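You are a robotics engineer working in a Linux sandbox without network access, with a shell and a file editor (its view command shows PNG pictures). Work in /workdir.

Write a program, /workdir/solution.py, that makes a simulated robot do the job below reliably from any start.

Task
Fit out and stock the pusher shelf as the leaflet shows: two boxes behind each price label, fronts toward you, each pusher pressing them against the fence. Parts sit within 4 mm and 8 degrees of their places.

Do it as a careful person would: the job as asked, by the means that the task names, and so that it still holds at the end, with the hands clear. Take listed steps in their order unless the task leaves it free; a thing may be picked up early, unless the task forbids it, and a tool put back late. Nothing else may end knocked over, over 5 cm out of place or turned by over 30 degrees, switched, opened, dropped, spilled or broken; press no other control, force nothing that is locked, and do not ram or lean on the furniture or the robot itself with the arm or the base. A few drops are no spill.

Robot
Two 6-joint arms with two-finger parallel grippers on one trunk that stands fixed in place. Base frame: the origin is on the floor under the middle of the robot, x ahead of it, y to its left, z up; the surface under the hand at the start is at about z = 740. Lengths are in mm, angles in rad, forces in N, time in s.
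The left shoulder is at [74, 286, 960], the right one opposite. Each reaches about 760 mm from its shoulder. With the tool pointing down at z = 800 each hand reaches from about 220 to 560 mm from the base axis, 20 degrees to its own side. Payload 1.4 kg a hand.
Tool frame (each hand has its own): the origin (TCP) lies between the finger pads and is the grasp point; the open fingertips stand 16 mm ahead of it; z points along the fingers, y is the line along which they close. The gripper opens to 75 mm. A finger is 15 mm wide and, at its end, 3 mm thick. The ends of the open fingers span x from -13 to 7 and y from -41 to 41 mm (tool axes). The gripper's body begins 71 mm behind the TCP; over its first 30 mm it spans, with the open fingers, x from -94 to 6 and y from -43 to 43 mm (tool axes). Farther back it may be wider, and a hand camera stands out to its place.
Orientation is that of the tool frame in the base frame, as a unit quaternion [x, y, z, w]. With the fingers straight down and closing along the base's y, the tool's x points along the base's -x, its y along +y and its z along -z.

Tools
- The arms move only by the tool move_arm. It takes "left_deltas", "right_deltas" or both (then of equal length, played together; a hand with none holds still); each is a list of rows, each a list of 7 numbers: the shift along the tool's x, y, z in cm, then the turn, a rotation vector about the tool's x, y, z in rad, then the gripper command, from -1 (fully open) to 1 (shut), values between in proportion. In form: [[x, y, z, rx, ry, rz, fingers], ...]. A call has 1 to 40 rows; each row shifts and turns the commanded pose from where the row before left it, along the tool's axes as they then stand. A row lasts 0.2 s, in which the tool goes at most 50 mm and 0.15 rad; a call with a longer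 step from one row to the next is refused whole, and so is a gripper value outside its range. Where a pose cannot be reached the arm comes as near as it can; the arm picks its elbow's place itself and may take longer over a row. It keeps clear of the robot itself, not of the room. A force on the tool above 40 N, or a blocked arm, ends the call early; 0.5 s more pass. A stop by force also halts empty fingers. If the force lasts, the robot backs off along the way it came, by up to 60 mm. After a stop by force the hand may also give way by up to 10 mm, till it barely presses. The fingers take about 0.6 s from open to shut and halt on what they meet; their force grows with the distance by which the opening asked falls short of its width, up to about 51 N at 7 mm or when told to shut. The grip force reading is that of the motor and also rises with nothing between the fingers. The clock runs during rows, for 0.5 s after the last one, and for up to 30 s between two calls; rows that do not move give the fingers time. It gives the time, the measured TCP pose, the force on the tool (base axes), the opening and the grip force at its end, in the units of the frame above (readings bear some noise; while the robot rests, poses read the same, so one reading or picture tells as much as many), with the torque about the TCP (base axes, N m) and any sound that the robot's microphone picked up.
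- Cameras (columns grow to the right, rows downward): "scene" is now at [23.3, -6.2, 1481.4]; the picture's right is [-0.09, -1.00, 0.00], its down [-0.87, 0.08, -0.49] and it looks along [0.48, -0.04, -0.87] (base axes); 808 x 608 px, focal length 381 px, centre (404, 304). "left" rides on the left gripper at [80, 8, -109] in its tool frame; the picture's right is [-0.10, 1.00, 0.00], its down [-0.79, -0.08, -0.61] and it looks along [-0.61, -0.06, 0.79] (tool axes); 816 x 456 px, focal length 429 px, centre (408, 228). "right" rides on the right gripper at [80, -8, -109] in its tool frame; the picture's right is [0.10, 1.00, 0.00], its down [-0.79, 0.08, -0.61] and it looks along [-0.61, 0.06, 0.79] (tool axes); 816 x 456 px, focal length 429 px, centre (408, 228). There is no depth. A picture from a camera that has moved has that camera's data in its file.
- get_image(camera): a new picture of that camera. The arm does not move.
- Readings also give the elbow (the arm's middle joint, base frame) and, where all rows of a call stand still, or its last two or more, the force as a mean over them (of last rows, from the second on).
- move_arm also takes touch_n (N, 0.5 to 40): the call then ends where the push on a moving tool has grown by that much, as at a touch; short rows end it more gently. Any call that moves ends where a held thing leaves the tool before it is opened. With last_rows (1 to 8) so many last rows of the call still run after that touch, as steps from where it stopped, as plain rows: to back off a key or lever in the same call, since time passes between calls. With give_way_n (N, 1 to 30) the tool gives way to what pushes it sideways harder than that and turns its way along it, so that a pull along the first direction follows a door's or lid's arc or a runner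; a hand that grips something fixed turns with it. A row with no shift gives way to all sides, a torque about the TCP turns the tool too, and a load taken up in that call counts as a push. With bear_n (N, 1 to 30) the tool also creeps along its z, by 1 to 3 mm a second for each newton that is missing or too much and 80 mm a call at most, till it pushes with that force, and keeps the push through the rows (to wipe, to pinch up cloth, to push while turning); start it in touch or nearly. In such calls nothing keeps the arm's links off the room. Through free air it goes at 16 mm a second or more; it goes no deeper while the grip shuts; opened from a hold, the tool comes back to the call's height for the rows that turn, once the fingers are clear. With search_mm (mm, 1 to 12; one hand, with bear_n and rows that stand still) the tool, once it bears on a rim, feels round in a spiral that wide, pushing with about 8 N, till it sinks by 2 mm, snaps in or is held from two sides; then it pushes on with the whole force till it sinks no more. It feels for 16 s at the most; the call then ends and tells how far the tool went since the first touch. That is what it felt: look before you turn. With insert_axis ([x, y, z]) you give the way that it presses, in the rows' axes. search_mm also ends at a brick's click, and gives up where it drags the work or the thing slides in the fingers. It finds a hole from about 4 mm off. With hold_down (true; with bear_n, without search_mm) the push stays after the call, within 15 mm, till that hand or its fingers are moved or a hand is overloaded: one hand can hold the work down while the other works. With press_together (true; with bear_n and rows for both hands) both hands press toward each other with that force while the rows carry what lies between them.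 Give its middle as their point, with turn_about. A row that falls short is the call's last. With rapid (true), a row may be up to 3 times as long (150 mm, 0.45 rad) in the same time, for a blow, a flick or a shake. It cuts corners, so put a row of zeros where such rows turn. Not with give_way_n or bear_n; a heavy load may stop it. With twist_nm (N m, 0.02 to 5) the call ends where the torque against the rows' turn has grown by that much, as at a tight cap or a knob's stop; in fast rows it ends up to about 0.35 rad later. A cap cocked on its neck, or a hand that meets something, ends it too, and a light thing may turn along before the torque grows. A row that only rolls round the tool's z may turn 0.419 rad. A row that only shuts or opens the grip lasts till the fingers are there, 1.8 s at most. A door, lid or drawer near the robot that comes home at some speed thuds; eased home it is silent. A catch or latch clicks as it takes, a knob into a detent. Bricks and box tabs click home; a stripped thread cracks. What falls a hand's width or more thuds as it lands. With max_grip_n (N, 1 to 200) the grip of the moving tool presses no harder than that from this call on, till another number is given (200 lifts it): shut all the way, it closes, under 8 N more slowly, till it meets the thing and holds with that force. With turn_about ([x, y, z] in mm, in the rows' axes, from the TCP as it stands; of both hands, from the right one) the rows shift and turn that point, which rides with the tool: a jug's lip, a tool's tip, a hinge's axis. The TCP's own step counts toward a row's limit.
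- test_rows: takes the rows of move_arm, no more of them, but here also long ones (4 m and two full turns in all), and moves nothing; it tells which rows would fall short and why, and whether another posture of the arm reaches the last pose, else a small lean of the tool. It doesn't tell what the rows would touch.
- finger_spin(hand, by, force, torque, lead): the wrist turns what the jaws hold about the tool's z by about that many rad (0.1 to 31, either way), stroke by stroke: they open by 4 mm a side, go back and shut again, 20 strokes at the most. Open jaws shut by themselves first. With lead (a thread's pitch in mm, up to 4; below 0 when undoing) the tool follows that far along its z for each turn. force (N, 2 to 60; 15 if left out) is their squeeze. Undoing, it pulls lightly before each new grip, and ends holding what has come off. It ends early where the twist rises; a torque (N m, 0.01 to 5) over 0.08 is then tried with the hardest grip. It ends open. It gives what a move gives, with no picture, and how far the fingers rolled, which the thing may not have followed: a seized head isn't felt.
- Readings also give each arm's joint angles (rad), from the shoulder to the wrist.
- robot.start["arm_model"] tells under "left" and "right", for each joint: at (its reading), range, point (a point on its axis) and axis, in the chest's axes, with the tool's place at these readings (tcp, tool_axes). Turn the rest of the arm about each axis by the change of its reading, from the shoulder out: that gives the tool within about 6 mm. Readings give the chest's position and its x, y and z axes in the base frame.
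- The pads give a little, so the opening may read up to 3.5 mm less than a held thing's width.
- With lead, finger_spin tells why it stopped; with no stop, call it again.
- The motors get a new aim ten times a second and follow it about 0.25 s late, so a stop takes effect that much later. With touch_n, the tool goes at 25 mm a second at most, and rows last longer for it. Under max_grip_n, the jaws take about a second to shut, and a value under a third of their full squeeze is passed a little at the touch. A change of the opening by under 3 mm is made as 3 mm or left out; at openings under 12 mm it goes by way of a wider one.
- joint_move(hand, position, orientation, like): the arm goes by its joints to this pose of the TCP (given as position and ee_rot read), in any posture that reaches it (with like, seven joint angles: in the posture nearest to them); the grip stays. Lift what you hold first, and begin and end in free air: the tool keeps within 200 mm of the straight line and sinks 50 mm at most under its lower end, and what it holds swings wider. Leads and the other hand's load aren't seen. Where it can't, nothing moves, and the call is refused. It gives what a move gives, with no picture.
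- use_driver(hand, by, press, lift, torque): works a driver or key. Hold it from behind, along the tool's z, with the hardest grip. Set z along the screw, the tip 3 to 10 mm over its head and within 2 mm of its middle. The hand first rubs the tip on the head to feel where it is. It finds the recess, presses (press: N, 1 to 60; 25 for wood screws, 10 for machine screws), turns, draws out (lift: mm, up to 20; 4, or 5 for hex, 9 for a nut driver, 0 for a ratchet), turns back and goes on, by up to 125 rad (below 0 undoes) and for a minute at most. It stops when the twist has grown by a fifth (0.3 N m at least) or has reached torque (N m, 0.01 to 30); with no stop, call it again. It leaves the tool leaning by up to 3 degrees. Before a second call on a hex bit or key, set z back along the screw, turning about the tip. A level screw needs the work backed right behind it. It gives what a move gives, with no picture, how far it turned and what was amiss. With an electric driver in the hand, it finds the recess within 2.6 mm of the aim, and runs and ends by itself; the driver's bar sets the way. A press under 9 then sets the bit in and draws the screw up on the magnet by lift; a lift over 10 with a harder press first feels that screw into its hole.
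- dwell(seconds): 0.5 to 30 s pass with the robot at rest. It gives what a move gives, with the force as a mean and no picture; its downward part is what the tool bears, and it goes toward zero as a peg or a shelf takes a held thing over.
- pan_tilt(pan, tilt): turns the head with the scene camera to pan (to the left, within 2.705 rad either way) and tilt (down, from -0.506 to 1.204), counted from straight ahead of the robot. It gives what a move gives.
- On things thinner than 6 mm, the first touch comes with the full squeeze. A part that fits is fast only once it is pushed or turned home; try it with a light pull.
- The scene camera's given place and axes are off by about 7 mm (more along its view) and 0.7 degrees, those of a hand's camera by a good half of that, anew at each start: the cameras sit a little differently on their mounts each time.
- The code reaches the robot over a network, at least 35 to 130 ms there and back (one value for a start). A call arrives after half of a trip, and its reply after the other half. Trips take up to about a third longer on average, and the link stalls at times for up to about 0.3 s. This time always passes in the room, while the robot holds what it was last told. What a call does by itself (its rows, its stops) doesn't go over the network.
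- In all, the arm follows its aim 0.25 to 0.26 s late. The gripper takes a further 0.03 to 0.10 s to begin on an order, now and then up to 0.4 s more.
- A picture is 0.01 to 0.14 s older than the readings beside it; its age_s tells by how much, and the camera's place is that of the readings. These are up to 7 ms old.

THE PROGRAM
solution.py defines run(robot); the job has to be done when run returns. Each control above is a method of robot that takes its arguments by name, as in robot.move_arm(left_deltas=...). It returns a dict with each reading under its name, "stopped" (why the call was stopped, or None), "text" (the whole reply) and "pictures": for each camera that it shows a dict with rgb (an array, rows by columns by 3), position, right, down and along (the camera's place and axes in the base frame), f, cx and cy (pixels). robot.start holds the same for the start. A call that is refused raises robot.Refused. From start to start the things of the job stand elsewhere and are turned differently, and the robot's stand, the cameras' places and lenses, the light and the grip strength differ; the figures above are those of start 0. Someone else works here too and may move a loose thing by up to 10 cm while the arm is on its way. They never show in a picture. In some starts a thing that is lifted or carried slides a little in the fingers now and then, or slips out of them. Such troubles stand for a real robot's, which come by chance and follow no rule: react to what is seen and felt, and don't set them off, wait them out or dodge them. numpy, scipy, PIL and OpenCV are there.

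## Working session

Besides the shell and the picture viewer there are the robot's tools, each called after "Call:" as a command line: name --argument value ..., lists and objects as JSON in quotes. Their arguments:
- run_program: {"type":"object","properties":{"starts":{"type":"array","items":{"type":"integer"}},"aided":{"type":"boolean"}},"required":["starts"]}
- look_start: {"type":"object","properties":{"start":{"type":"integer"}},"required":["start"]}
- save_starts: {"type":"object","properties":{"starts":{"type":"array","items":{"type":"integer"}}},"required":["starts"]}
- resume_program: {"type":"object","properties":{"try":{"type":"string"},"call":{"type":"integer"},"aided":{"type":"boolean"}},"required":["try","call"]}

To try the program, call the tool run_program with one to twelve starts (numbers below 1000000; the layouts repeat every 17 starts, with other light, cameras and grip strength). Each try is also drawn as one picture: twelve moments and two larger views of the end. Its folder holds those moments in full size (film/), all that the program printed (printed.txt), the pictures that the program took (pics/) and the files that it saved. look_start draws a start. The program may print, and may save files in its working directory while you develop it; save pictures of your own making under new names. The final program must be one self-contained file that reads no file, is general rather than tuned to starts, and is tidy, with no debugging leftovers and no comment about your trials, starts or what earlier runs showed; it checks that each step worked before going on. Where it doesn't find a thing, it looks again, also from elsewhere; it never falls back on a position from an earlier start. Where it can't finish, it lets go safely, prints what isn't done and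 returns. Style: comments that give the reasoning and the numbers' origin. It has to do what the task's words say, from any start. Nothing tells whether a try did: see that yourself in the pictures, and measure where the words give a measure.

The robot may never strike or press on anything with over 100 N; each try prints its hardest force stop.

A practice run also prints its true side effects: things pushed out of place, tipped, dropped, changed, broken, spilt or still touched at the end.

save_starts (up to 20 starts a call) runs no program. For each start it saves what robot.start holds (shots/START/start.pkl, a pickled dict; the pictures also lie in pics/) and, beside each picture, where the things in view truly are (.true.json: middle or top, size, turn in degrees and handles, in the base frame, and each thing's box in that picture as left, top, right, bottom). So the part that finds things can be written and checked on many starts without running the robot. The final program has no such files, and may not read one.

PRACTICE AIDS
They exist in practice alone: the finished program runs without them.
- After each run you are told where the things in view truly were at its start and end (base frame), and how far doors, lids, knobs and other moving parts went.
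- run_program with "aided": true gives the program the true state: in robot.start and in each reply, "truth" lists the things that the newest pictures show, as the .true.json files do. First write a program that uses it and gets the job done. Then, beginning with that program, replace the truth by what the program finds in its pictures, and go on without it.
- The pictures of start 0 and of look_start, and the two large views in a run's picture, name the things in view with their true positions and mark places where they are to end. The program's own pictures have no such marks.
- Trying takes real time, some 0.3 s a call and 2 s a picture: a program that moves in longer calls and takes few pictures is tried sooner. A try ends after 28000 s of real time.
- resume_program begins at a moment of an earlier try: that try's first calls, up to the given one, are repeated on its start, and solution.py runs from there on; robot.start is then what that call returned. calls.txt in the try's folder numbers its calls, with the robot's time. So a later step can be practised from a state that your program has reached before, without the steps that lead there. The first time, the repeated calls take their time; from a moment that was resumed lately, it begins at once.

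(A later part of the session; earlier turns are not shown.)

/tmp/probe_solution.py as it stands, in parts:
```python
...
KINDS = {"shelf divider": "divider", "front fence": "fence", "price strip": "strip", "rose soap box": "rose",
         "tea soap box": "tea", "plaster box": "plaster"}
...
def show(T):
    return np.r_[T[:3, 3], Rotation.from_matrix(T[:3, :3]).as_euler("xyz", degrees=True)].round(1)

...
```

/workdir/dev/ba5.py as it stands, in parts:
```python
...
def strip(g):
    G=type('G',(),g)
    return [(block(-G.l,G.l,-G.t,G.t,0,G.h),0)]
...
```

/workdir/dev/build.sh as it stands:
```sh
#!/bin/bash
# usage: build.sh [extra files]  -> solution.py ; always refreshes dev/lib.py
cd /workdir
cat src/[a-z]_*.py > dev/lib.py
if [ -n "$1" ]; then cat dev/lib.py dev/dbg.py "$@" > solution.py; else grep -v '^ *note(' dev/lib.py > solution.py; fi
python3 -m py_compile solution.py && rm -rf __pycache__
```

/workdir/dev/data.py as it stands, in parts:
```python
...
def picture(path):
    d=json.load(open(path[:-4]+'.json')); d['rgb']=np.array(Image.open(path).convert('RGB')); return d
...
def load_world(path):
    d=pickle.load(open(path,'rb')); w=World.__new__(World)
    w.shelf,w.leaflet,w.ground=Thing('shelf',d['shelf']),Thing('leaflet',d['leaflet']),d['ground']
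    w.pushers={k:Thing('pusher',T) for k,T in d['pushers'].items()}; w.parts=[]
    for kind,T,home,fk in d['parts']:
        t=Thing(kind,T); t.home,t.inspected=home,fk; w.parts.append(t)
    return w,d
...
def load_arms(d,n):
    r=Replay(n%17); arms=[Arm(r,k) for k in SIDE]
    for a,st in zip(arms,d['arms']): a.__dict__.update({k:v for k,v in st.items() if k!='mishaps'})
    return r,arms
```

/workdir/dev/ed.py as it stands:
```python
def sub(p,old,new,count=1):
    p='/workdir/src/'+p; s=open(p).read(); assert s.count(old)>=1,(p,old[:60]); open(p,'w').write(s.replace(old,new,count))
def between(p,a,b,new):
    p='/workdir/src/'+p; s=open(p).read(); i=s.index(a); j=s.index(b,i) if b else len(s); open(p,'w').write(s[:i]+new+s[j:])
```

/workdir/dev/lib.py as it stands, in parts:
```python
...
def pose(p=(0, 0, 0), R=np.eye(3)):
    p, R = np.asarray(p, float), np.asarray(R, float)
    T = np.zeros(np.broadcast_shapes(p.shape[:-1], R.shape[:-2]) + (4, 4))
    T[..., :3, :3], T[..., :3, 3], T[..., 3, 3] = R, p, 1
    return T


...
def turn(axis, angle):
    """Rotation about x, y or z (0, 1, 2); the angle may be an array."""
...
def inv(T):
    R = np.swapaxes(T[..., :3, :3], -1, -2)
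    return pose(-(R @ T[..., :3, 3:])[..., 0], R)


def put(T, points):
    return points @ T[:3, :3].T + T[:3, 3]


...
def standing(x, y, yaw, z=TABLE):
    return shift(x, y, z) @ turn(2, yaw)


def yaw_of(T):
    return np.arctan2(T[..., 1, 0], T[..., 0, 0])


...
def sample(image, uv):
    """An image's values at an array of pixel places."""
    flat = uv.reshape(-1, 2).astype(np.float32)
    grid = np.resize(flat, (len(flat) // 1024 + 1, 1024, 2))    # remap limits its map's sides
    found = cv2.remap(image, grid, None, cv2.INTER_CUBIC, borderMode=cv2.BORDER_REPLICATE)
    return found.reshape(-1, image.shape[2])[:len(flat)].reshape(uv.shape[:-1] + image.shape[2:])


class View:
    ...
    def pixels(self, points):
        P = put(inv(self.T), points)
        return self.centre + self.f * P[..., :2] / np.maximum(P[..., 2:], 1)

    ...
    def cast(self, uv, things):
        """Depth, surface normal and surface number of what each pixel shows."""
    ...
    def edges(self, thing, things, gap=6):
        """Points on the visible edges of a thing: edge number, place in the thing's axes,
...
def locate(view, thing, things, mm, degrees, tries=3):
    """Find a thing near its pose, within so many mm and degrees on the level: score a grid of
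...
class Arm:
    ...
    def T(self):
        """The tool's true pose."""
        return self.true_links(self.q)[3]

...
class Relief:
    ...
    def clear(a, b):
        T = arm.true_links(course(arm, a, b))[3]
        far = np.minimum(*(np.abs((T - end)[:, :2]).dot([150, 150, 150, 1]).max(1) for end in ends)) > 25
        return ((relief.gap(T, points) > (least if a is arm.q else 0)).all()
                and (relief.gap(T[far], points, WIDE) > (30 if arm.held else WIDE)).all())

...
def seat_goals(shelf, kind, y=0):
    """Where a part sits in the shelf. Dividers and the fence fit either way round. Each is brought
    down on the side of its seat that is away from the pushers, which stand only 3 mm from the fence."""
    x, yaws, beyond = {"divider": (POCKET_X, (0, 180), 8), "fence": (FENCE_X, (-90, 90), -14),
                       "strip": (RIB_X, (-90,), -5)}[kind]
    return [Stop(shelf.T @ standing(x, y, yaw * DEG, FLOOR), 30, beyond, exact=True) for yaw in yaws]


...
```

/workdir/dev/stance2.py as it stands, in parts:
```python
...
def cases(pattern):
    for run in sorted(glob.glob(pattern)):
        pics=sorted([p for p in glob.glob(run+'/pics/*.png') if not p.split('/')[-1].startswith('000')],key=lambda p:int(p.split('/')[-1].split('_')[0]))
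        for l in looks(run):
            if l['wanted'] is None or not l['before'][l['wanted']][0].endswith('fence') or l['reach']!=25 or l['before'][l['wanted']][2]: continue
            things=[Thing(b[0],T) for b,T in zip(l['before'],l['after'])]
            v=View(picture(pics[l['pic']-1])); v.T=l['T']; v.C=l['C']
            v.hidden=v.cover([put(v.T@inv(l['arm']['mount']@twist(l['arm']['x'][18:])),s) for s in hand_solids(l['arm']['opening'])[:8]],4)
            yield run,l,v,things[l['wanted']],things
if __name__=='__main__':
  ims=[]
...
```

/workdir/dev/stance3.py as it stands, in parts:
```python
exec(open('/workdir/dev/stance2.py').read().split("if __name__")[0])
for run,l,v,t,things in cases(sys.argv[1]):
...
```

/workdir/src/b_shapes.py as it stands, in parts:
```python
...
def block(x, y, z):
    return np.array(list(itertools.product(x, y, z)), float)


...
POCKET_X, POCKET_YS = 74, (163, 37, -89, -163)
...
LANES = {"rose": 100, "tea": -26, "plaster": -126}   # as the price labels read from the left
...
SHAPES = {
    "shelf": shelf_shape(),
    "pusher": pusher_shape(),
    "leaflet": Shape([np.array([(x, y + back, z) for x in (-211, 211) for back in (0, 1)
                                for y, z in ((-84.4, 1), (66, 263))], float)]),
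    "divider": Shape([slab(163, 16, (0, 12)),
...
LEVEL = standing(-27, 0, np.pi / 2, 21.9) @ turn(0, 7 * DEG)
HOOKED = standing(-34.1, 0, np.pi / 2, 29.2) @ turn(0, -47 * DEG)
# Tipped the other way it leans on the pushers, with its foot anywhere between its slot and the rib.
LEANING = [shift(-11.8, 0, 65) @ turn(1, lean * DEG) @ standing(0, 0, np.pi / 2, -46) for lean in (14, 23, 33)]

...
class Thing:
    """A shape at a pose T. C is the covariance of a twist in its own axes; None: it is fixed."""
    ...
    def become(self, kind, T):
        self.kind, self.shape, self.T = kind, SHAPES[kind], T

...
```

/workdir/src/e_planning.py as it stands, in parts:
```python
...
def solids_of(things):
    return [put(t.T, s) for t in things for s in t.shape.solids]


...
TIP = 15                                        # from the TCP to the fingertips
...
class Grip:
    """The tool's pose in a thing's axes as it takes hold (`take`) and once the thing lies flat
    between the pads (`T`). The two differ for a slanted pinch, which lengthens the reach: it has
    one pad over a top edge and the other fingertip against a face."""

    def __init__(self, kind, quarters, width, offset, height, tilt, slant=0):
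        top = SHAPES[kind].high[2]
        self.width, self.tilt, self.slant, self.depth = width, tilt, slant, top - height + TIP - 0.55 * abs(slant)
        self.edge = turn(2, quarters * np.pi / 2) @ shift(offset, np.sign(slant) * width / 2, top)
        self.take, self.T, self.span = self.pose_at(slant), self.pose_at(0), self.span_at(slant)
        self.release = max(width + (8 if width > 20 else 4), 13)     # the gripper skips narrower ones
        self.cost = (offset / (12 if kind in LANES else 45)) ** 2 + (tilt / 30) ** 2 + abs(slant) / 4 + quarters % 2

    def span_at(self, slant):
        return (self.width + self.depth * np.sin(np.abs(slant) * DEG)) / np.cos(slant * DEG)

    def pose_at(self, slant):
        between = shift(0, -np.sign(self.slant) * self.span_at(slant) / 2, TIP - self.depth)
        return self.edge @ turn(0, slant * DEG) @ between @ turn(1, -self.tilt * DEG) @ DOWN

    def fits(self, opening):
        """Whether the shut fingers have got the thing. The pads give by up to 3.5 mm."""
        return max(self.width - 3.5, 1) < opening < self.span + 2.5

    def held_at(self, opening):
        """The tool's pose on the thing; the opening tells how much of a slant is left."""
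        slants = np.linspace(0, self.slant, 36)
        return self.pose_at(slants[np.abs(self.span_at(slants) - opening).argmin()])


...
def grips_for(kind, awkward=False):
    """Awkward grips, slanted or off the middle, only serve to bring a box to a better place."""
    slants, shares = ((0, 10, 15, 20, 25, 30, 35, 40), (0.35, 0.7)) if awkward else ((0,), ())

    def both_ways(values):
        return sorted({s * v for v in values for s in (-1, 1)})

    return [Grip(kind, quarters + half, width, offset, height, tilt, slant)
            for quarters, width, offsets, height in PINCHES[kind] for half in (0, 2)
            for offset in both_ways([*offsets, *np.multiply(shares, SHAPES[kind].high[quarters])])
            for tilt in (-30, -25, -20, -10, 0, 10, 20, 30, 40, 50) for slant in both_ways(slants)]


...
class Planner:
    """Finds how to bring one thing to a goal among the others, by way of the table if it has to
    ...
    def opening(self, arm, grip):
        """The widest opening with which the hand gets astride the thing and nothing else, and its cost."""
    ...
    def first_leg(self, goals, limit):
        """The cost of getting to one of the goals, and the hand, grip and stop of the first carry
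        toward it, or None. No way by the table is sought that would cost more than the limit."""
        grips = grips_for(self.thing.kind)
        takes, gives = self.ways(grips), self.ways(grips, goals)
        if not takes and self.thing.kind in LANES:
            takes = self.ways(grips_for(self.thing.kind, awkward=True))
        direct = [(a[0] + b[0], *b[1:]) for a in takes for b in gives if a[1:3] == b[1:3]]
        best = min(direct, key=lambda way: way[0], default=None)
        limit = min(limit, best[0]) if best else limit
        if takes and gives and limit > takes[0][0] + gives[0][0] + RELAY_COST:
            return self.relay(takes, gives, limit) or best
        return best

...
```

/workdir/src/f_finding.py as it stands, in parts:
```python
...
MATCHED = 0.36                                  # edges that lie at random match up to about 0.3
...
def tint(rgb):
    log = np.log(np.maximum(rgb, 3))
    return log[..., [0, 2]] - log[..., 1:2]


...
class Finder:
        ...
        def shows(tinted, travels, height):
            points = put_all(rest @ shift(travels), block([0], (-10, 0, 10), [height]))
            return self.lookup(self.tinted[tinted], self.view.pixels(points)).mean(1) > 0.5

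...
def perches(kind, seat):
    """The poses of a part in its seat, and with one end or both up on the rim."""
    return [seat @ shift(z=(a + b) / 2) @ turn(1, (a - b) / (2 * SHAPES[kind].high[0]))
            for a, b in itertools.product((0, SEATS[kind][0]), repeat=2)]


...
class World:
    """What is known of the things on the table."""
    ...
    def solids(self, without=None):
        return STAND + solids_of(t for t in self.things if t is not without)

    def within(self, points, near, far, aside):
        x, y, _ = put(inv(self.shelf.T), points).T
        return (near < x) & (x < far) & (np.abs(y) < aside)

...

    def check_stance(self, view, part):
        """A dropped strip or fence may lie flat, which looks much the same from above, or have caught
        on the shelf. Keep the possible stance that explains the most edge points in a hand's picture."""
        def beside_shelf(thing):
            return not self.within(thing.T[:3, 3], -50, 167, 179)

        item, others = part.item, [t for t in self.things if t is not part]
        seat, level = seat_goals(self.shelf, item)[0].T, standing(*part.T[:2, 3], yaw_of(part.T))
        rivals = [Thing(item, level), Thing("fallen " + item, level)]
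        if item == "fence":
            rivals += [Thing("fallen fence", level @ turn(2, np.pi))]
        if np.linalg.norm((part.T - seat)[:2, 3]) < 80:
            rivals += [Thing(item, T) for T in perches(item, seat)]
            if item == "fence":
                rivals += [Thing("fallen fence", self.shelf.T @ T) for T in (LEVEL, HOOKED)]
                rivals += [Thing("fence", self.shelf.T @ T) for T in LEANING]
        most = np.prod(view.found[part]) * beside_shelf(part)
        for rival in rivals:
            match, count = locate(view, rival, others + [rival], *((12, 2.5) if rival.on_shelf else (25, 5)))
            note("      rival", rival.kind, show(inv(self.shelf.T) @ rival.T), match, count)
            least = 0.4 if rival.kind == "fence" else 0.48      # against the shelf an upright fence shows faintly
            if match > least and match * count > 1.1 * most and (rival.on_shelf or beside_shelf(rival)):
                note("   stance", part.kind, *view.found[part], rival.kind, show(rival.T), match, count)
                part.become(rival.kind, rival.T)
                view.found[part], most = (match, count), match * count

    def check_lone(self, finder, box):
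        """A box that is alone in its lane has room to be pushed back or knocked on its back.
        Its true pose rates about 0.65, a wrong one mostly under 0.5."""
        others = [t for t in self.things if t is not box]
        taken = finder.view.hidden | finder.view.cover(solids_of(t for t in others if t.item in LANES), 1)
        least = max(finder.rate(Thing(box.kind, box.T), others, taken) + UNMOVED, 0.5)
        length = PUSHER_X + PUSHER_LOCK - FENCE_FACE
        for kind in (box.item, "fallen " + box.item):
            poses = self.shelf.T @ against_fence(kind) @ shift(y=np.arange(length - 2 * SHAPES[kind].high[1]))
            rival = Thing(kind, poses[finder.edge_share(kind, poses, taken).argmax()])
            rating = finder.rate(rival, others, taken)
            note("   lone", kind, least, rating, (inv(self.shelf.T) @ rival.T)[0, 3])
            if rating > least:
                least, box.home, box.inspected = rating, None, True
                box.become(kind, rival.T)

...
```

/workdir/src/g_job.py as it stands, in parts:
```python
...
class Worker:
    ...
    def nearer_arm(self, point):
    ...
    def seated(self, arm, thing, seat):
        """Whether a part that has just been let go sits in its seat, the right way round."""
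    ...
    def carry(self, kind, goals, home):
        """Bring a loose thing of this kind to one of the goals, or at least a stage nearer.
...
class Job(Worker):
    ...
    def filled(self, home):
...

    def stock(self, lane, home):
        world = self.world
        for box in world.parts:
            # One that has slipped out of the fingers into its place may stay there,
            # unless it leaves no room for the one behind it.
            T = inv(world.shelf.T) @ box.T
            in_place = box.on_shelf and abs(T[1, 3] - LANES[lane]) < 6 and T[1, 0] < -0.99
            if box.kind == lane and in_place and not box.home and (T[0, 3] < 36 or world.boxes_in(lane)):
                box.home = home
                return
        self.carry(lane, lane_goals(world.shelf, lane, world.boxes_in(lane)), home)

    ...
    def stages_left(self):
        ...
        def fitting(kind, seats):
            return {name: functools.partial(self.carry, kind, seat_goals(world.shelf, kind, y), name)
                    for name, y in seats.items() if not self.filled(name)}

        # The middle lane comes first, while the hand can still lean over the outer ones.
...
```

View /tmp/a.png

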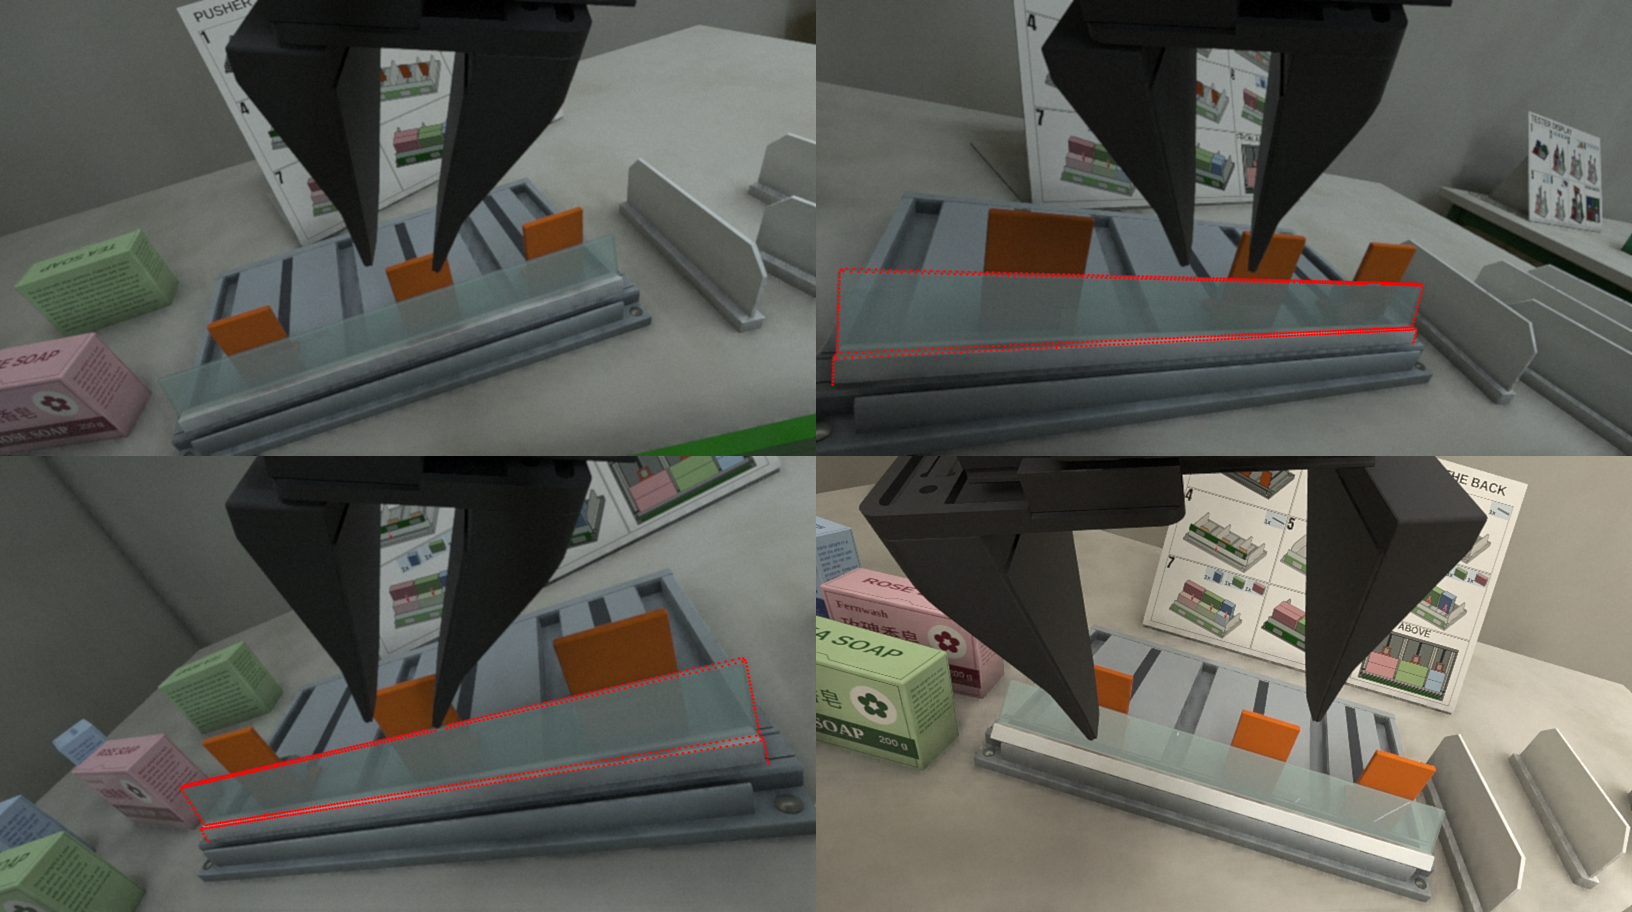

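```bash
cd /workdir; cat > /tmp/e.py <<'EOF'
exec(open('dev/ed.py').read())
sub('b_shapes.py', "for lean in (14, 23, 33)]", "for lean in (14, 32)]")
between('f_finding.py', "    def check_stance(self, view, part):", "    def check_lone(", '''    def possible(self, view, part, others):
        """Whether a dropped part can be at its pose: not within the shelf's body, and hiding just as
        much of the pushers as the picture shows. That is far plainer than a clear fence's edges."""
        front = block([SHAPES["pusher"].low[0]], (-14, 0, 14), np.arange(26, 92, 2))
        uv = view.pixels(np.vstack([put(pusher.T, front) for pusher in self.pushers.values()]))
        things = [*others, part]
        bare = np.isin(view.cast(uv, things)[2], [2 * things.index(pusher) for pusher in self.pushers.values()])
        orange = tint(sample(view.image, uv)) @ [1, -1] > 0.8   # half way from grey to a pusher's tint
        wrong = ((bare != orange) & view.shows(uv)).mean()
        note("      wrong", wrong)
        return wrong < 0.06 and (part.on_shelf or not self.within(part.T[:3, 3], -50, 167, 179))

    def check_stance(self, view, part):
        """A dropped strip or fence may lie flat, which looks much the same from above, or have caught
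        on the shelf. Keep the possible stance that explains the most edge points in a hand's picture."""
        item, others = part.item, [t for t in self.things if t is not part]
        seat, level = seat_goals(self.shelf, item)[0].T, standing(*part.T[:2, 3], yaw_of(part.T))
        rivals = [Thing(item, level), Thing("fallen " + item, level)]
        if item == "fence":
            rivals += [Thing("fallen fence", level @ turn(2, np.pi))]
        if np.linalg.norm((part.T - seat)[:2, 3]) < 80:
            rivals += [Thing(item, T) for T in perches(item, seat)]
            if item == "fence":
                rivals += [Thing("fence", self.shelf.T @ T) for T in LEANING]
                rivals += [Thing("fallen fence", self.shelf.T @ T) for T in (LEVEL, HOOKED)]
        if not self.possible(view, part, others):
            view.found[part] = 0, 0
        for rival in rivals:
            match, count = locate(view, rival, others + [rival], *((12, 2.5) if rival.on_shelf else (25, 5)))
            note("      rival", rival.kind, show(inv(self.shelf.T) @ rival.T), match, count)
            least = MATCHED if rival.kind == "fence" else 0.48  # against the shelf an upright fence shows faintly
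            if match > least and match * count > 1.1 * np.prod(view.found[part]) and self.possible(view, rival, others):
                note("   stance", part.kind, *view.found[part], rival.kind, show(rival.T), match, count)
                part.become(rival.kind, rival.T)
                view.found[part] = match, count

''')
EOF
python3 /tmp/e.py; dev/build.sh dev/log.py dev/placefence.py
cat > dev/stance4.py <<'EOF'
exec(open('/workdir/dev/stance2.py').read().split("if __name__")[0].replace("l['pic']-1","l['pic']-1+OFF.get(run[5:8],0)"))
OFF={'075':3,'076':3,'077':3}
R=[]
def note(*a):
    global W
    if a[0].strip()=='wrong': W=a[1]
    if a[0].strip()=='rival':
        w.possible(v,Thing(a[1],shelf.T@pose(a[2][:3],Rotation.from_euler('xyz',a[2][3:],degrees=True).as_matrix())),[u for u in things if u is not t]); R.append((*a[3:],W))
for pat in sys.argv[1:]:
  last=None;n=0
  for run,l,v,t,things in cases(pat):
    shelf=things[0]
    tr=[u for u in l['truth'] or [] if KINDS.get(u['name'])=='fence']
    if not tr: continue
    c=put(inv(l['frame']@shelf.T),np.array(tr[0]['centre']))
    if c[0]<-90: continue
    key=(run,round(c[0]),tr[0]['tilt']); n=n+1 if key==last else 0; last=key
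    if n>2: continue
    w=World.__new__(World); w.shelf,w.leaflet=things[:2]; w.pushers=dict(zip(LANES,things[2:5])); w.parts=things[5:]
    b=l['before'][l['wanted']]; t.become(b[0],b[1])
    v.found={t:locate(v,t,things,25,10)}; f0=v.found[t]; R.clear()
    w.check_stance(v,t)
    M=inv(shelf.T)@t.T; mid=put(M,(t.shape.low+t.shape.high)/2); tilt=np.degrees(np.arccos(min(1,M[2,2]))) if t.kind=='fence' else 97-show(M)[3]
    ok=np.abs(mid-c).max()<5.5 and abs(tilt-tr[0]['tilt'])<12
    print(run[5:8]+run[14:],l['call'],'no ' if v.found[t][0]<=MATCHED else 'ok ' if ok else 'BAD',c.round().astype(int),tr[0]['tilt'],'' if ok else (mid.round(),round(tilt)),f"{f0[0]*100:.0f}/{f0[0]*f0[1]:.0f} |",' '.join(f"{m*100:.0f}/{m*k:.0f}:{x*100:.0f}" for m,k,x in R),flush=True)
EOF
ls runs/077_start249/pics | sort -n | head -8; export OMP_NUM_THREADS=1; (python3 dev/stance4.py 'runs/079_start0' 'runs/079_start2' 'runs/079_start4' 'runs/077*' 'runs/059_start[026]' > /tmp/s1.txt 2>&1 & python3 dev/stance4.py 'runs/079_start14' 'runs/076*' 'runs/059_start[79]' 'runs/059_start14' > /tmp/s2.txt 2>&1; wait); cat /tmp/s1.txt /tmp/s2.txt
```

```text
450_left.json
450_left.png
451_right.json
451_right.png
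457_scene.json
457_scene.png
461_left.json
461_left.png
0790 73 ok  [-75 -22  23] 0  23/59 | 49/210:0 24/62:0 19/70:0 18/38:24 26/78:24 28/83:24 30/104:40 26/91:40 22/69:32 30/111:9 34/109:0
0790 136 ok  [-17   0  43] 13  30/124 | 28/106:61 36/50:61 15/44:61 29/98:42 23/81:21 26/91:33 28/118:0 38/147:2 26/94:3 27/104:61 31/94:61
0790 140 ok  [-17   0  43] 13  24/126 | 27/88:61 28/78:61 26/89:61 20/71:61 26/111:21 26/114:22 27/144:6 37/148:0 28/109:6 40/204:61 29/106:61
0790 143 ok  [-17   0  43] 13  19/117 | 24/140:60 14/21:60 24/78:60 22/98:39 23/106:21 24/105:22 31/163:0 37/153:0 28/125:3 20/110:60 22/95:60
0792 136 ok  [-24  -1  44] 33  38/125 | 32/121:43 43/73:43 22/79:43 30/89:10 28/87:8 27/83:9 30/117:12 27/103:1 49/189:2 37/148:38 32/104:43
0792 156 ok  [-24  -1  44] 33  34/111 | 39/126:43 44/72:43 21/76:43 25/68:10 27/78:8 24/67:9 25/84:13 31/113:1 46/170:2 34/131:40 31/102:43
0792 183 no  [-17  -1  29] 89 (array([-39.,   4.,  23.]), 0) 37/96 | 36/92:13 30/24:13 27/41:13 28/90:3 32/106:1 32/105:1 25/100:19 26/100:28 27/109:28 32/132:13 25/82:13
0792 186 no  [-17  -1  29] 89 (array([-51.,   6.,  23.]), 0) 20/107 | 31/163:12 19/34:12 23/88:12 27/114:2 25/109:2 28/120:1 24/121:25 17/86:28 21/96:30 38/204:12 23/95:12
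0792 189 no  [-17  -1  29] 89 (array([-46.,  -2.,  23.]), 0) 25/128 | 26/131:14 43/79:14 34/109:14 18/72:14 23/111:1 17/87:1 22/115:1 18/93:4 23/126:14 31/148:14 23/90:14
0794 131 ok  [-19   0  33] 0  58/197 | 24/85:35 20/4:35 42/76:35 58/195:1 41/148:3 38/144:1 35/150:2 31/129:5 26/108:10 32/117:35 35/91:35
0794 157 ok  [-19   0  33] 0  54/178 | 26/83:36 20/5:36 39/81:36 54/178:3 35/132:0 37/138:1 30/130:0 25/108:3 24/106:12 31/120:36 34/103:36
0794 173 ok  [-19   0  33] 0  56/192 | 28/84:36 57/44:36 40/79:36 56/191:3 37/142:1 38/147:3 30/112:3 29/125:3 23/97:10 29/107:36 38/108:36
077249 69 no  [-40  -1  29] 87 (array([-27.,  -6.,   7.]), 97) 18/30 | 22/82:47 35/58:51 14/47:51 14/51:43 13/48:40 12/46:45 15/66:43 14/65:44 16/65:44 13/68:48 17/71:51
077249 73 no  [-40  -1  29] 87 (array([-33.,  -7.,   7.]), 97) 27/40 | 22/69:84 31/46:90 28/80:90 15/44:45 14/43:35 22/64:42 21/75:30 15/40:36 15/36:31 9/35:89 9/20:90
077249 98 no  [-49   0  20] 144 (array([-32.,   1.,  29.]), 90) 12/42 | 20/39:81 16/29:99 19/22:99 21/67:81 21/68:81 23/74:79 17/59:39 14/39:90 8/32:52 8/32:99 6/19:99
0590 78 ok  [-75 -22  23] 0  22/56 | 46/195:0 24/62:0 7/22:0 19/40:24 28/84:23 27/81:23 31/107:39 30/104:39 22/68:32 30/122:0 31/101:0
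0590 82 ok  [-75 -22  23] 0  30/75 | 49/208:0 31/81:0 17/63:0 26/53:23 39/116:25 35/99:25 33/109:36 31/101:40 33/73:41 34/131:0 35/97:0
0590 138 ok  [-80  -8   5] 97  57/247 | 28/118:0 57/247:0 35/86:0 18/40:28 28/87:30 26/82:29 25/96:51 20/75:51 21/66:40 30/125:0 27/92:0
0590 203 ok  [-89  -5  23] 0  55/227 | 55/226:0 21/65:0 30/78:0 19/35:24 31/82:24 30/81:25 24/72:36 22/65:40 23/69:40 34/122:0 31/81:0
0590 239 ok  [-24  -5  45] 0  33/103 | 34/135:47 21/12:47 18/49:47 32/107:3 34/121:3 34/115:2 41/177:1 28/99:1 20/86:10 34/143:47 31/102:47
0590 242 ok  [-24  -5  45] 0  23/128 | 19/109:49 19/37:49 14/33:49 33/137:5 29/126:2 29/121:2 40/215:1 26/126:1 21/109:6 30/167:49 20/85:49
0590 245 ok  [-24  -5  45] 0  36/186 | 37/192:54 37/78:54 8/12:54 26/95:8 27/112:3 27/111:3 36/193:0 27/121:3 21/92:5 30/168:51 26/91:54
0592 128 ok  [-49  -6  20] 144  25/101 | 27/108:0 23/51:0 14/43:0 41/123:32 35/105:38 32/97:37 32/122:46 30/97:39 31/122:44 34/141:0 62/202:0
0592 284 ok  [-79 -14  23] 0  52/213 | 52/212:0 26/63:0 23/86:0 38/98:18 35/91:22 37/98:22 32/93:37 36/105:37 31/93:37 30/109:0 31/88:0
0592 371 no  [-65  -6  23] 0 (array([-57.,   0.,  23.]), 0) 29/113 | 30/116:0 32/76:0 11/22:0 34/91:23 36/99:25 31/85:36 33/105:39 30/98:41 25/69:33 33/125:0 36/109:0
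0592 374 no  [-65  -6  23] 0 (array([-34.,  -6.,  23.]), 0) 13/35 | 25/50:0 17/3:0 23/49:0 28/89:1 25/97:13 26/104:13 26/106:23 21/80:49 18/48:18 23/121:0 27/107:0
0592 377 no  [-65  -6  23] 0 (array([-26.,   3.,  23.]), 0) 39/97 | 37/91:0 37/25:0 27/60:0 32/95:0 26/100:14 23/88:10 28/110:21 28/97:57 17/44:15 27/136:0 31/122:0
0592 418 ok  [-28   2  45] 0  28/76 | 28/102:42 17/8:42 12/18:42 41/130:3 43/150:2 39/137:3 48/201:3 34/143:1 28/115:15 40/164:42 32/106:42
0596 72 ok  [-85  15  23] 0  56/230 | 56/230:0 26/70:0 26/70:0 30/69:22 34/83:22 32/78:22 29/76:36 29/80:36 27/76:36 32/102:0 31/81:0
0596 120 ok  [-26   2  45] 0  28/102 | 28/99:45 22/8:45 13/17:45 36/118:4 38/134:3 36/122:3 45/190:2 29/119:1 14/62:6 34/142:45 26/84:45
0596 123 ok  [-26   2  45] 0  26/142 | 27/143:49 29/46:49 18/60:49 12/37:49 23/97:2 27/110:3 38/187:0 18/78:2 24/102:7 26/148:48 26/98:49
0596 126 ok  [-26   2  45] 0  25/139 | 26/146:50 39/89:51 22/50:51 24/79:36 21/90:5 33/132:2 43/210:0 30/142:1 17/58:5 34/193:48 22/66:51
07914 69 ok  [-89 -11  23] 0  60/257 | 60/257:0 32/95:0 21/90:0 24/43:13 33/85:14 33/86:14 30/89:22 33/101:23 25/70:19 39/143:0 37/106:0
07914 139 ok  [-64   2  23] 0  42/173 | 59/246:0 12/23:0 38/92:0 29/67:30 35/111:32 34/104:31 30/108:53 33/119:56 26/85:55 40/162:0 37/120:0
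07914 188 ok  [-18   0  43] 14  37/161 | 23/92:61 8/2:61 14/30:61 30/102:42 28/97:22 28/105:11 33/141:9 51/192:2 32/112:4 33/130:61 34/114:61
07914 191 ok  [-18   0  43] 14  33/179 | 26/92:60 17/45:60 18/43:60 27/106:14 32/144:21 30/134:22 36/193:0 51/262:1 37/175:2 32/158:60 35/127:60
07914 194 ok  [-18   0  43] 14  31/167 | 31/165:60 38/81:60 17/19:60 23/81:45 27/126:9 31/145:11 35/184:1 51/237:1 32/140:4 30/165:48 34/145:60
07914 221 ok  [-17   0  43] 13  37/157 | 28/107:61 9/3:61 14/23:61 34/115:42 31/102:22 29/98:22 39/155:1 53/171:0 33/120:2 37/146:61 35/109:61
07914 247 ok  [-19   0  33] 0  57/183 | 34/128:35 26/11:35 54/112:35 63/202:0 43/154:0 43/155:0 43/177:3 25/99:5 28/120:13 29/113:35 33/102:35
07914 290 ok  [-24  -1  44] 33  41/173 | 42/176:56 29/25:56 24/84:56 30/97:14 29/96:13 31/104:13 27/113:17 27/112:2 45/186:1 32/132:52 38/125:56
07914 306 ok  [-24  -1  44] 33  38/143 | 38/143:55 39/64:55 25/90:55 27/82:12 31/99:10 27/87:11 28/115:15 29/114:2 45/176:1 35/145:49 37/125:55
07914 330 ok  [-24  -2  44] 33  42/172 | 40/162:56 29/32:56 18/38:56 27/88:13 30/100:12 30/99:12 27/114:16 28/115:1 45/188:2 31/130:52 42/141:56
076238 71 no  [-45   8  29] 86 (array([-51.,  -0.,   7.]), 97) 15/39 | 17/74:67 29/60:67 8/24:67 10/29:35 10/31:22 10/31:28 11/40:22 13/44:19 12/46:20 13/51:55 12/41:67
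076238 99 no  [-49   7  20] 144 (array([-29.,  20.,  29.]), 90) 18/63 | 29/42:93 12/7:100 19/6:100 4/12:55 3/12:49 4/14:54 4/15:53 4/18:42 5/17:42 8/32:95 7/25:100
0597 74 ok  [-80 -33  23] 0  54/222 | 54/222:0 27/69:0 25/95:0 32/83:24 38/101:33 33/90:32 29/94:56 27/75:59 22/70:58 31/113:0 32/91:0
0597 129 ok  [-88  -3   5] 97  56/231 | 22/120:0 56/230:0 10/33:0
0597 225 ok  [-28  -6  45] 0  30/114 | 27/108:40 21/18:40 10/14:40 38/124:2 40/141:2 40/133:2 47/188:1 29/117:3 16/69:9 33/134:40 28/89:40
0597 229 ok  [-28  -6  45] 0  33/167 | 32/162:47 51/102:47 23/61:47 25/94:3 21/93:3 33/138:1 43/217:2 24/121:3 22/98:11 27/147:47 25/91:47
0597 232 ok  [-28  -6  45] 0  26/138 | 27/143:38 7/3:38 16/52:38 28/113:3 28/133:2 43/183:1 50/255:1 33/171:3 18/99:9 29/167:38 23/99:38
0597 306 ok  [-49   0  20] 144  27/117 | 22/89:0 3/2:0 22/48:0 31/101:39 27/96:40 29/105:39 28/115:58 30/105:52 23/100:56 31/131:0 64/215:0
0597 398 ok  [-56   2  23] 0  46/193 | 39/165:0 36/89:0 23/86:0 25/67:30 30/95:31 32/101:31 29/108:52 24/88:55 23/72:55 38/157:0 27/90:0
0599 156 ok  [-17  -1  43] 14  30/119 | 32/131:49 21/19:49 7/11:49 29/99:29 30/106:9 31/103:7 34/135:0 52/166:0 32/115:2 38/158:49 30/97:49
0599 159 ok  [-17  -1  43] 14  24/79 | 42/138:59 0/0:59 24/78:59 19/83:38 25/112:20 30/132:23 31/164:0 54/226:0 34/157:3 31/171:59 27/113:59
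0599 162 ok  [-17  -1  43] 14  36/155 | 21/57:61 31/50:61 6/13:61 27/98:61 37/148:5 32/132:6 39/168:0 62/219:0 39/169:3 27/116:49 28/101:61
05914 75 ok  [-89 -11  23] 0  60/255 | 60/255:0 26/68:0 20/83:0 23/45:13 38/104:13 39/109:13 32/101:24 27/61:26 27/72:20 35/121:5 34/98:0
05914 134 ok  [-49   2  20] 144  27/107 | 17/41:0 28/57:0 7/9:0 35/116:38 30/116:55 31/113:40 29/121:58 28/115:52 29/123:58 32/131:0 62/206:0
05914 192 ok  [-88 -16  23] 0  60/247 | 60/247:0 29/83:0 21/85:0 36/97:27 35/99:27 38/107:27 33/108:48 27/86:51 27/69:39 36/136:0 34/99:0
05914 230 ok  [-80  -1   5] 97  63/267 | 39/165:0 62/267:0 42/101:0 33/103:20 35/109:28 36/111:28 31/112:48 31/90:54 29/89:44 36/149:0 37/125:0
05914 280 ok  [-90  -2  23] 0  61/258 | 61/258:0 27/88:0 23/84:0 26/49:22 38/97:22 34/87:22 37/108:38 35/104:38 30/90:38 36/129:0 34/94:0
05914 411 ok  [-25  -2  45] 0  33/139 | 36/146:46 21/19:46 10/21:46 39/128:2 38/129:1 43/145:1 50/211:1 31/109:2 22/102:2 38/163:46 32/110:46
05914 446 no  [-28  -4  33] 156 (array([-26.,  -3.,  23.]), 0) 30/53 | 30/85:6 0/0:36 38/87:36 30/99:0 29/98:0 29/97:0 23/81:2 23/74:8 21/93:15 28/119:33 34/117:33
05914 449 BAD [-28  -4  33] 156 (array([-31.,  -5.,  39.]), 2) 22/50 | 31/70:24 0/0:36 38/77:36 22/93:3 25/103:2 39/170:0 16/71:25 11/25:36 20/82:22 31/160:26 25/71:26
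05914 452 no  [-28  -4  33] 156 (array([-30.,  -3.,  23.]), 0) 37/85 | 29/82:6 0/0:36 33/92:36 30/120:0 26/112:0 36/150:0 28/122:6 27/107:18 10/30:18 30/162:33 36/148:30
```

```bash
cd /workdir; cat > /tmp/e.py <<'EOF'
exec(open('dev/ed.py').read())
between('f_finding.py', "    def possible(self, view, part, others):", "    def check_stance(", '''    def possible(self, view, part, others):
        """Whether a dropped part can be at its pose: on the table beside the shelf, or on the shelf and
        hiding just as much of the pushers as the picture shows, which is plainer than a clear plate's edges."""
        if not part.on_shelf:
            return not self.within(part.T[:3, 3], -50, 167, 179)
        front = block([SHAPES["pusher"].low[0]], (-14, 0, 14), np.arange(26, 92, 2))
        uv = view.pixels(np.vstack([put(pusher.T, front) for pusher in self.pushers.values()]))
        bare = np.isin(view.cast(uv, [*others, part])[2], [2 * others.index(t) for t in self.pushers.values()])
        orange = tint(sample(view.image, uv)) @ [1, -1] > 0.8   # half way from grey to a pusher's tint
        note("      wrong", ((bare != orange) & view.shows(uv)).mean())
        return ((bare != orange) & view.shows(uv)).mean() < 0.06     # the true pose leaves up to 0.03

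''')
sub('f_finding.py', """        if not self.possible(view, part, others):
            view.found[part] = 0, 0
""", """        most = np.prod(view.found[part]) * self.possible(view, part, others)
""")
sub('f_finding.py', """            if match > least and match * count > 1.1 * np.prod(view.found[part]) and self.possible(view, rival, others):
""", """            if match > least and match * count > 1.1 * most and self.possible(view, rival, others):
""")
sub('f_finding.py', """                view.found[part] = match, count

    def check_lone""", """                view.found[part], most = (match, count), match * count

    def check_lone""")
sub('e_planning.py', """    between the pads (`T`). The two differ for a slanted pinch, which lengthens the reach: it has
    one pad over a top edge and the other fingertip against a face.\"\"\"
""", """    between the pads (`T`). The two differ for a slanted pinch, which lengthens the reach or gets at
    what leans: it has one pad over a top edge and the other fingertip against a face.\"\"\"
""")
sub('e_planning.py', """        self.width, self.tilt, self.slant, self.depth = width, tilt, slant, top - height + TIP - 0.55 * abs(slant)
""", """        self.width, self.tilt, self.slant = width, tilt, slant
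        self.depth = top - height + TIP - 0.55 * abs(slant) * (kind in LANES)   # else a box would not fit the fingers
""")
sub('e_planning.py', "only serve to bring a box to a better place", "only serve to bring a thing to a better place")
sub('e_planning.py', """        if not takes and self.thing.kind in LANES:
""", """        if not takes and self.thing.kind in (*LANES, "fence"):
""")
sub('g_job.py', """    def stock(self, lane, home):
""", """    def install(self, kind, y, home):
        goals = seat_goals(self.world.shelf, kind, y)
        # One that has slipped out of the fingers into its seat may stay there.
        for part, goal in itertools.product(self.world.parts, goals):
            if part.kind == kind and np.abs(put(inv(goal.T) @ part.T, part.shape.corners) - part.shape.corners).max() < 4:
                if self.seated(self.nearer_arm(goal.T[:3, 3]), part, goal.T):
                    part.home = home
                    return
        self.carry(kind, goals, home)

    def stock(self, lane, home):
""")
sub('g_job.py', """            return {name: functools.partial(self.carry, kind, seat_goals(world.shelf, kind, y), name)
                    for name, y in seats.items() if not self.filled(name)}
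""", """            return {name: functools.partial(self.install, kind, y, name)
                    for name, y in seats.items() if not self.filled(name)}
""")
EOF
python3 /tmp/e.py; sed -i 's/^CASES = .*/CASES = [("back-slot", -24.5, 25, 0), ("back-rib", -36, 30, 0), ("fwd-slot", -14.5, 25, -15), ("back-mid", -30, 27, 12)]/' dev/placefence.py; dev/build.sh dev/log.py dev/placefence.py
cat > /tmp/p.py <<'EOF'
exec(open('/workdir/dev/data.py').read())
import time
for run,n in (('runs/079_start0',0),('runs/079_start2',2),('runs/079_start14',14)):
    w,d=load_world(sorted(glob.glob(run+'/s0*.pkl'))[2]); r,arms=load_arms(d,n)
    f=[t for t in w.parts if t.item=='fence'] or [Thing('fence',pose())]; f=f[0]
    div=[Thing("divider", seat_goals(w.shelf, "divider", y)[0].T) for y in POCKET_YS]
    for T in LEANING:
        f.become('fence',w.shelf.T@T); t0=time.process_time()
        p=Planner(arms,f,w.solids(without=f)+solids_of(div),w.ground); leg=p.first_leg(seat_goals(w.shelf,'fence'),np.inf)
        print(run,round(time.process_time()-t0,1),leg and (round(leg[0],1),leg[1].name,leg[2].slant,leg[2].tilt,show(inv(w.shelf.T)@f.T@leg[2].take),p.opening(*leg[1:3]),show(leg[3].T)))
EOF
OMP_NUM_THREADS=1 python3 /tmp/p.py
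```

```text
runs/079_start0 2.9 (np.float64(13.8), 'right', -10, 10, array([-13.5,  10. ,  62.8, 175.9,  10. , -90.7]), (np.float64(32.653094474832585), np.int64(2)), array([374.9, -89.6, 740. ,   0. ,   0. ,  90. ]))
runs/079_start0 1.6 (np.float64(15.5), 'right', -15, 20, array([-14.8,  10. ,  63.3, 162. ,  19.1, -96.1]), (np.float64(34.28213052080538), np.int64(2)), array([374.9,  -9.6, 740. ,   0. ,   0. ,  90. ]))
runs/079_start2 2.3 (np.float64(16.1), 'left', 10, 0, array([ -13.5,   70. ,   62.8, -176. ,    0. ,   90. ]), (np.float64(32.653094474832585), np.int64(2)), array([304.7, -35.2, 740. ,   0. ,   0. ,  90. ]))
runs/079_start2 1.8 (np.float64(16.8), 'right', -15, 20, array([-14.8,  10. ,  63.3, 162. ,  19.1, -96.1]), (np.float64(34.28213052080538), np.int64(2)), array([282.7,  44.8, 740. ,   0. ,   0. ,  90. ]))
runs/079_start14 2.2 (np.float64(16.5), 'left', 10, 0, array([ -13.5,   70. ,   62.8, -176. ,    0. ,   90. ]), (np.float64(32.653094474832585), np.int64(2)), array([317.1, -15.8, 740. ,   0. ,   0. ,  90. ]))
runs/079_start14 1.7 (np.float64(17.1), 'left', 15, 20, array([ -14.8,   20. ,   63.3, -162. ,   19.1,   96.1]), (np.float64(22.282130520805385), np.int64(3)), array([317.1, -55.8, 740. ,   0. ,   0. ,  90. ]))
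```

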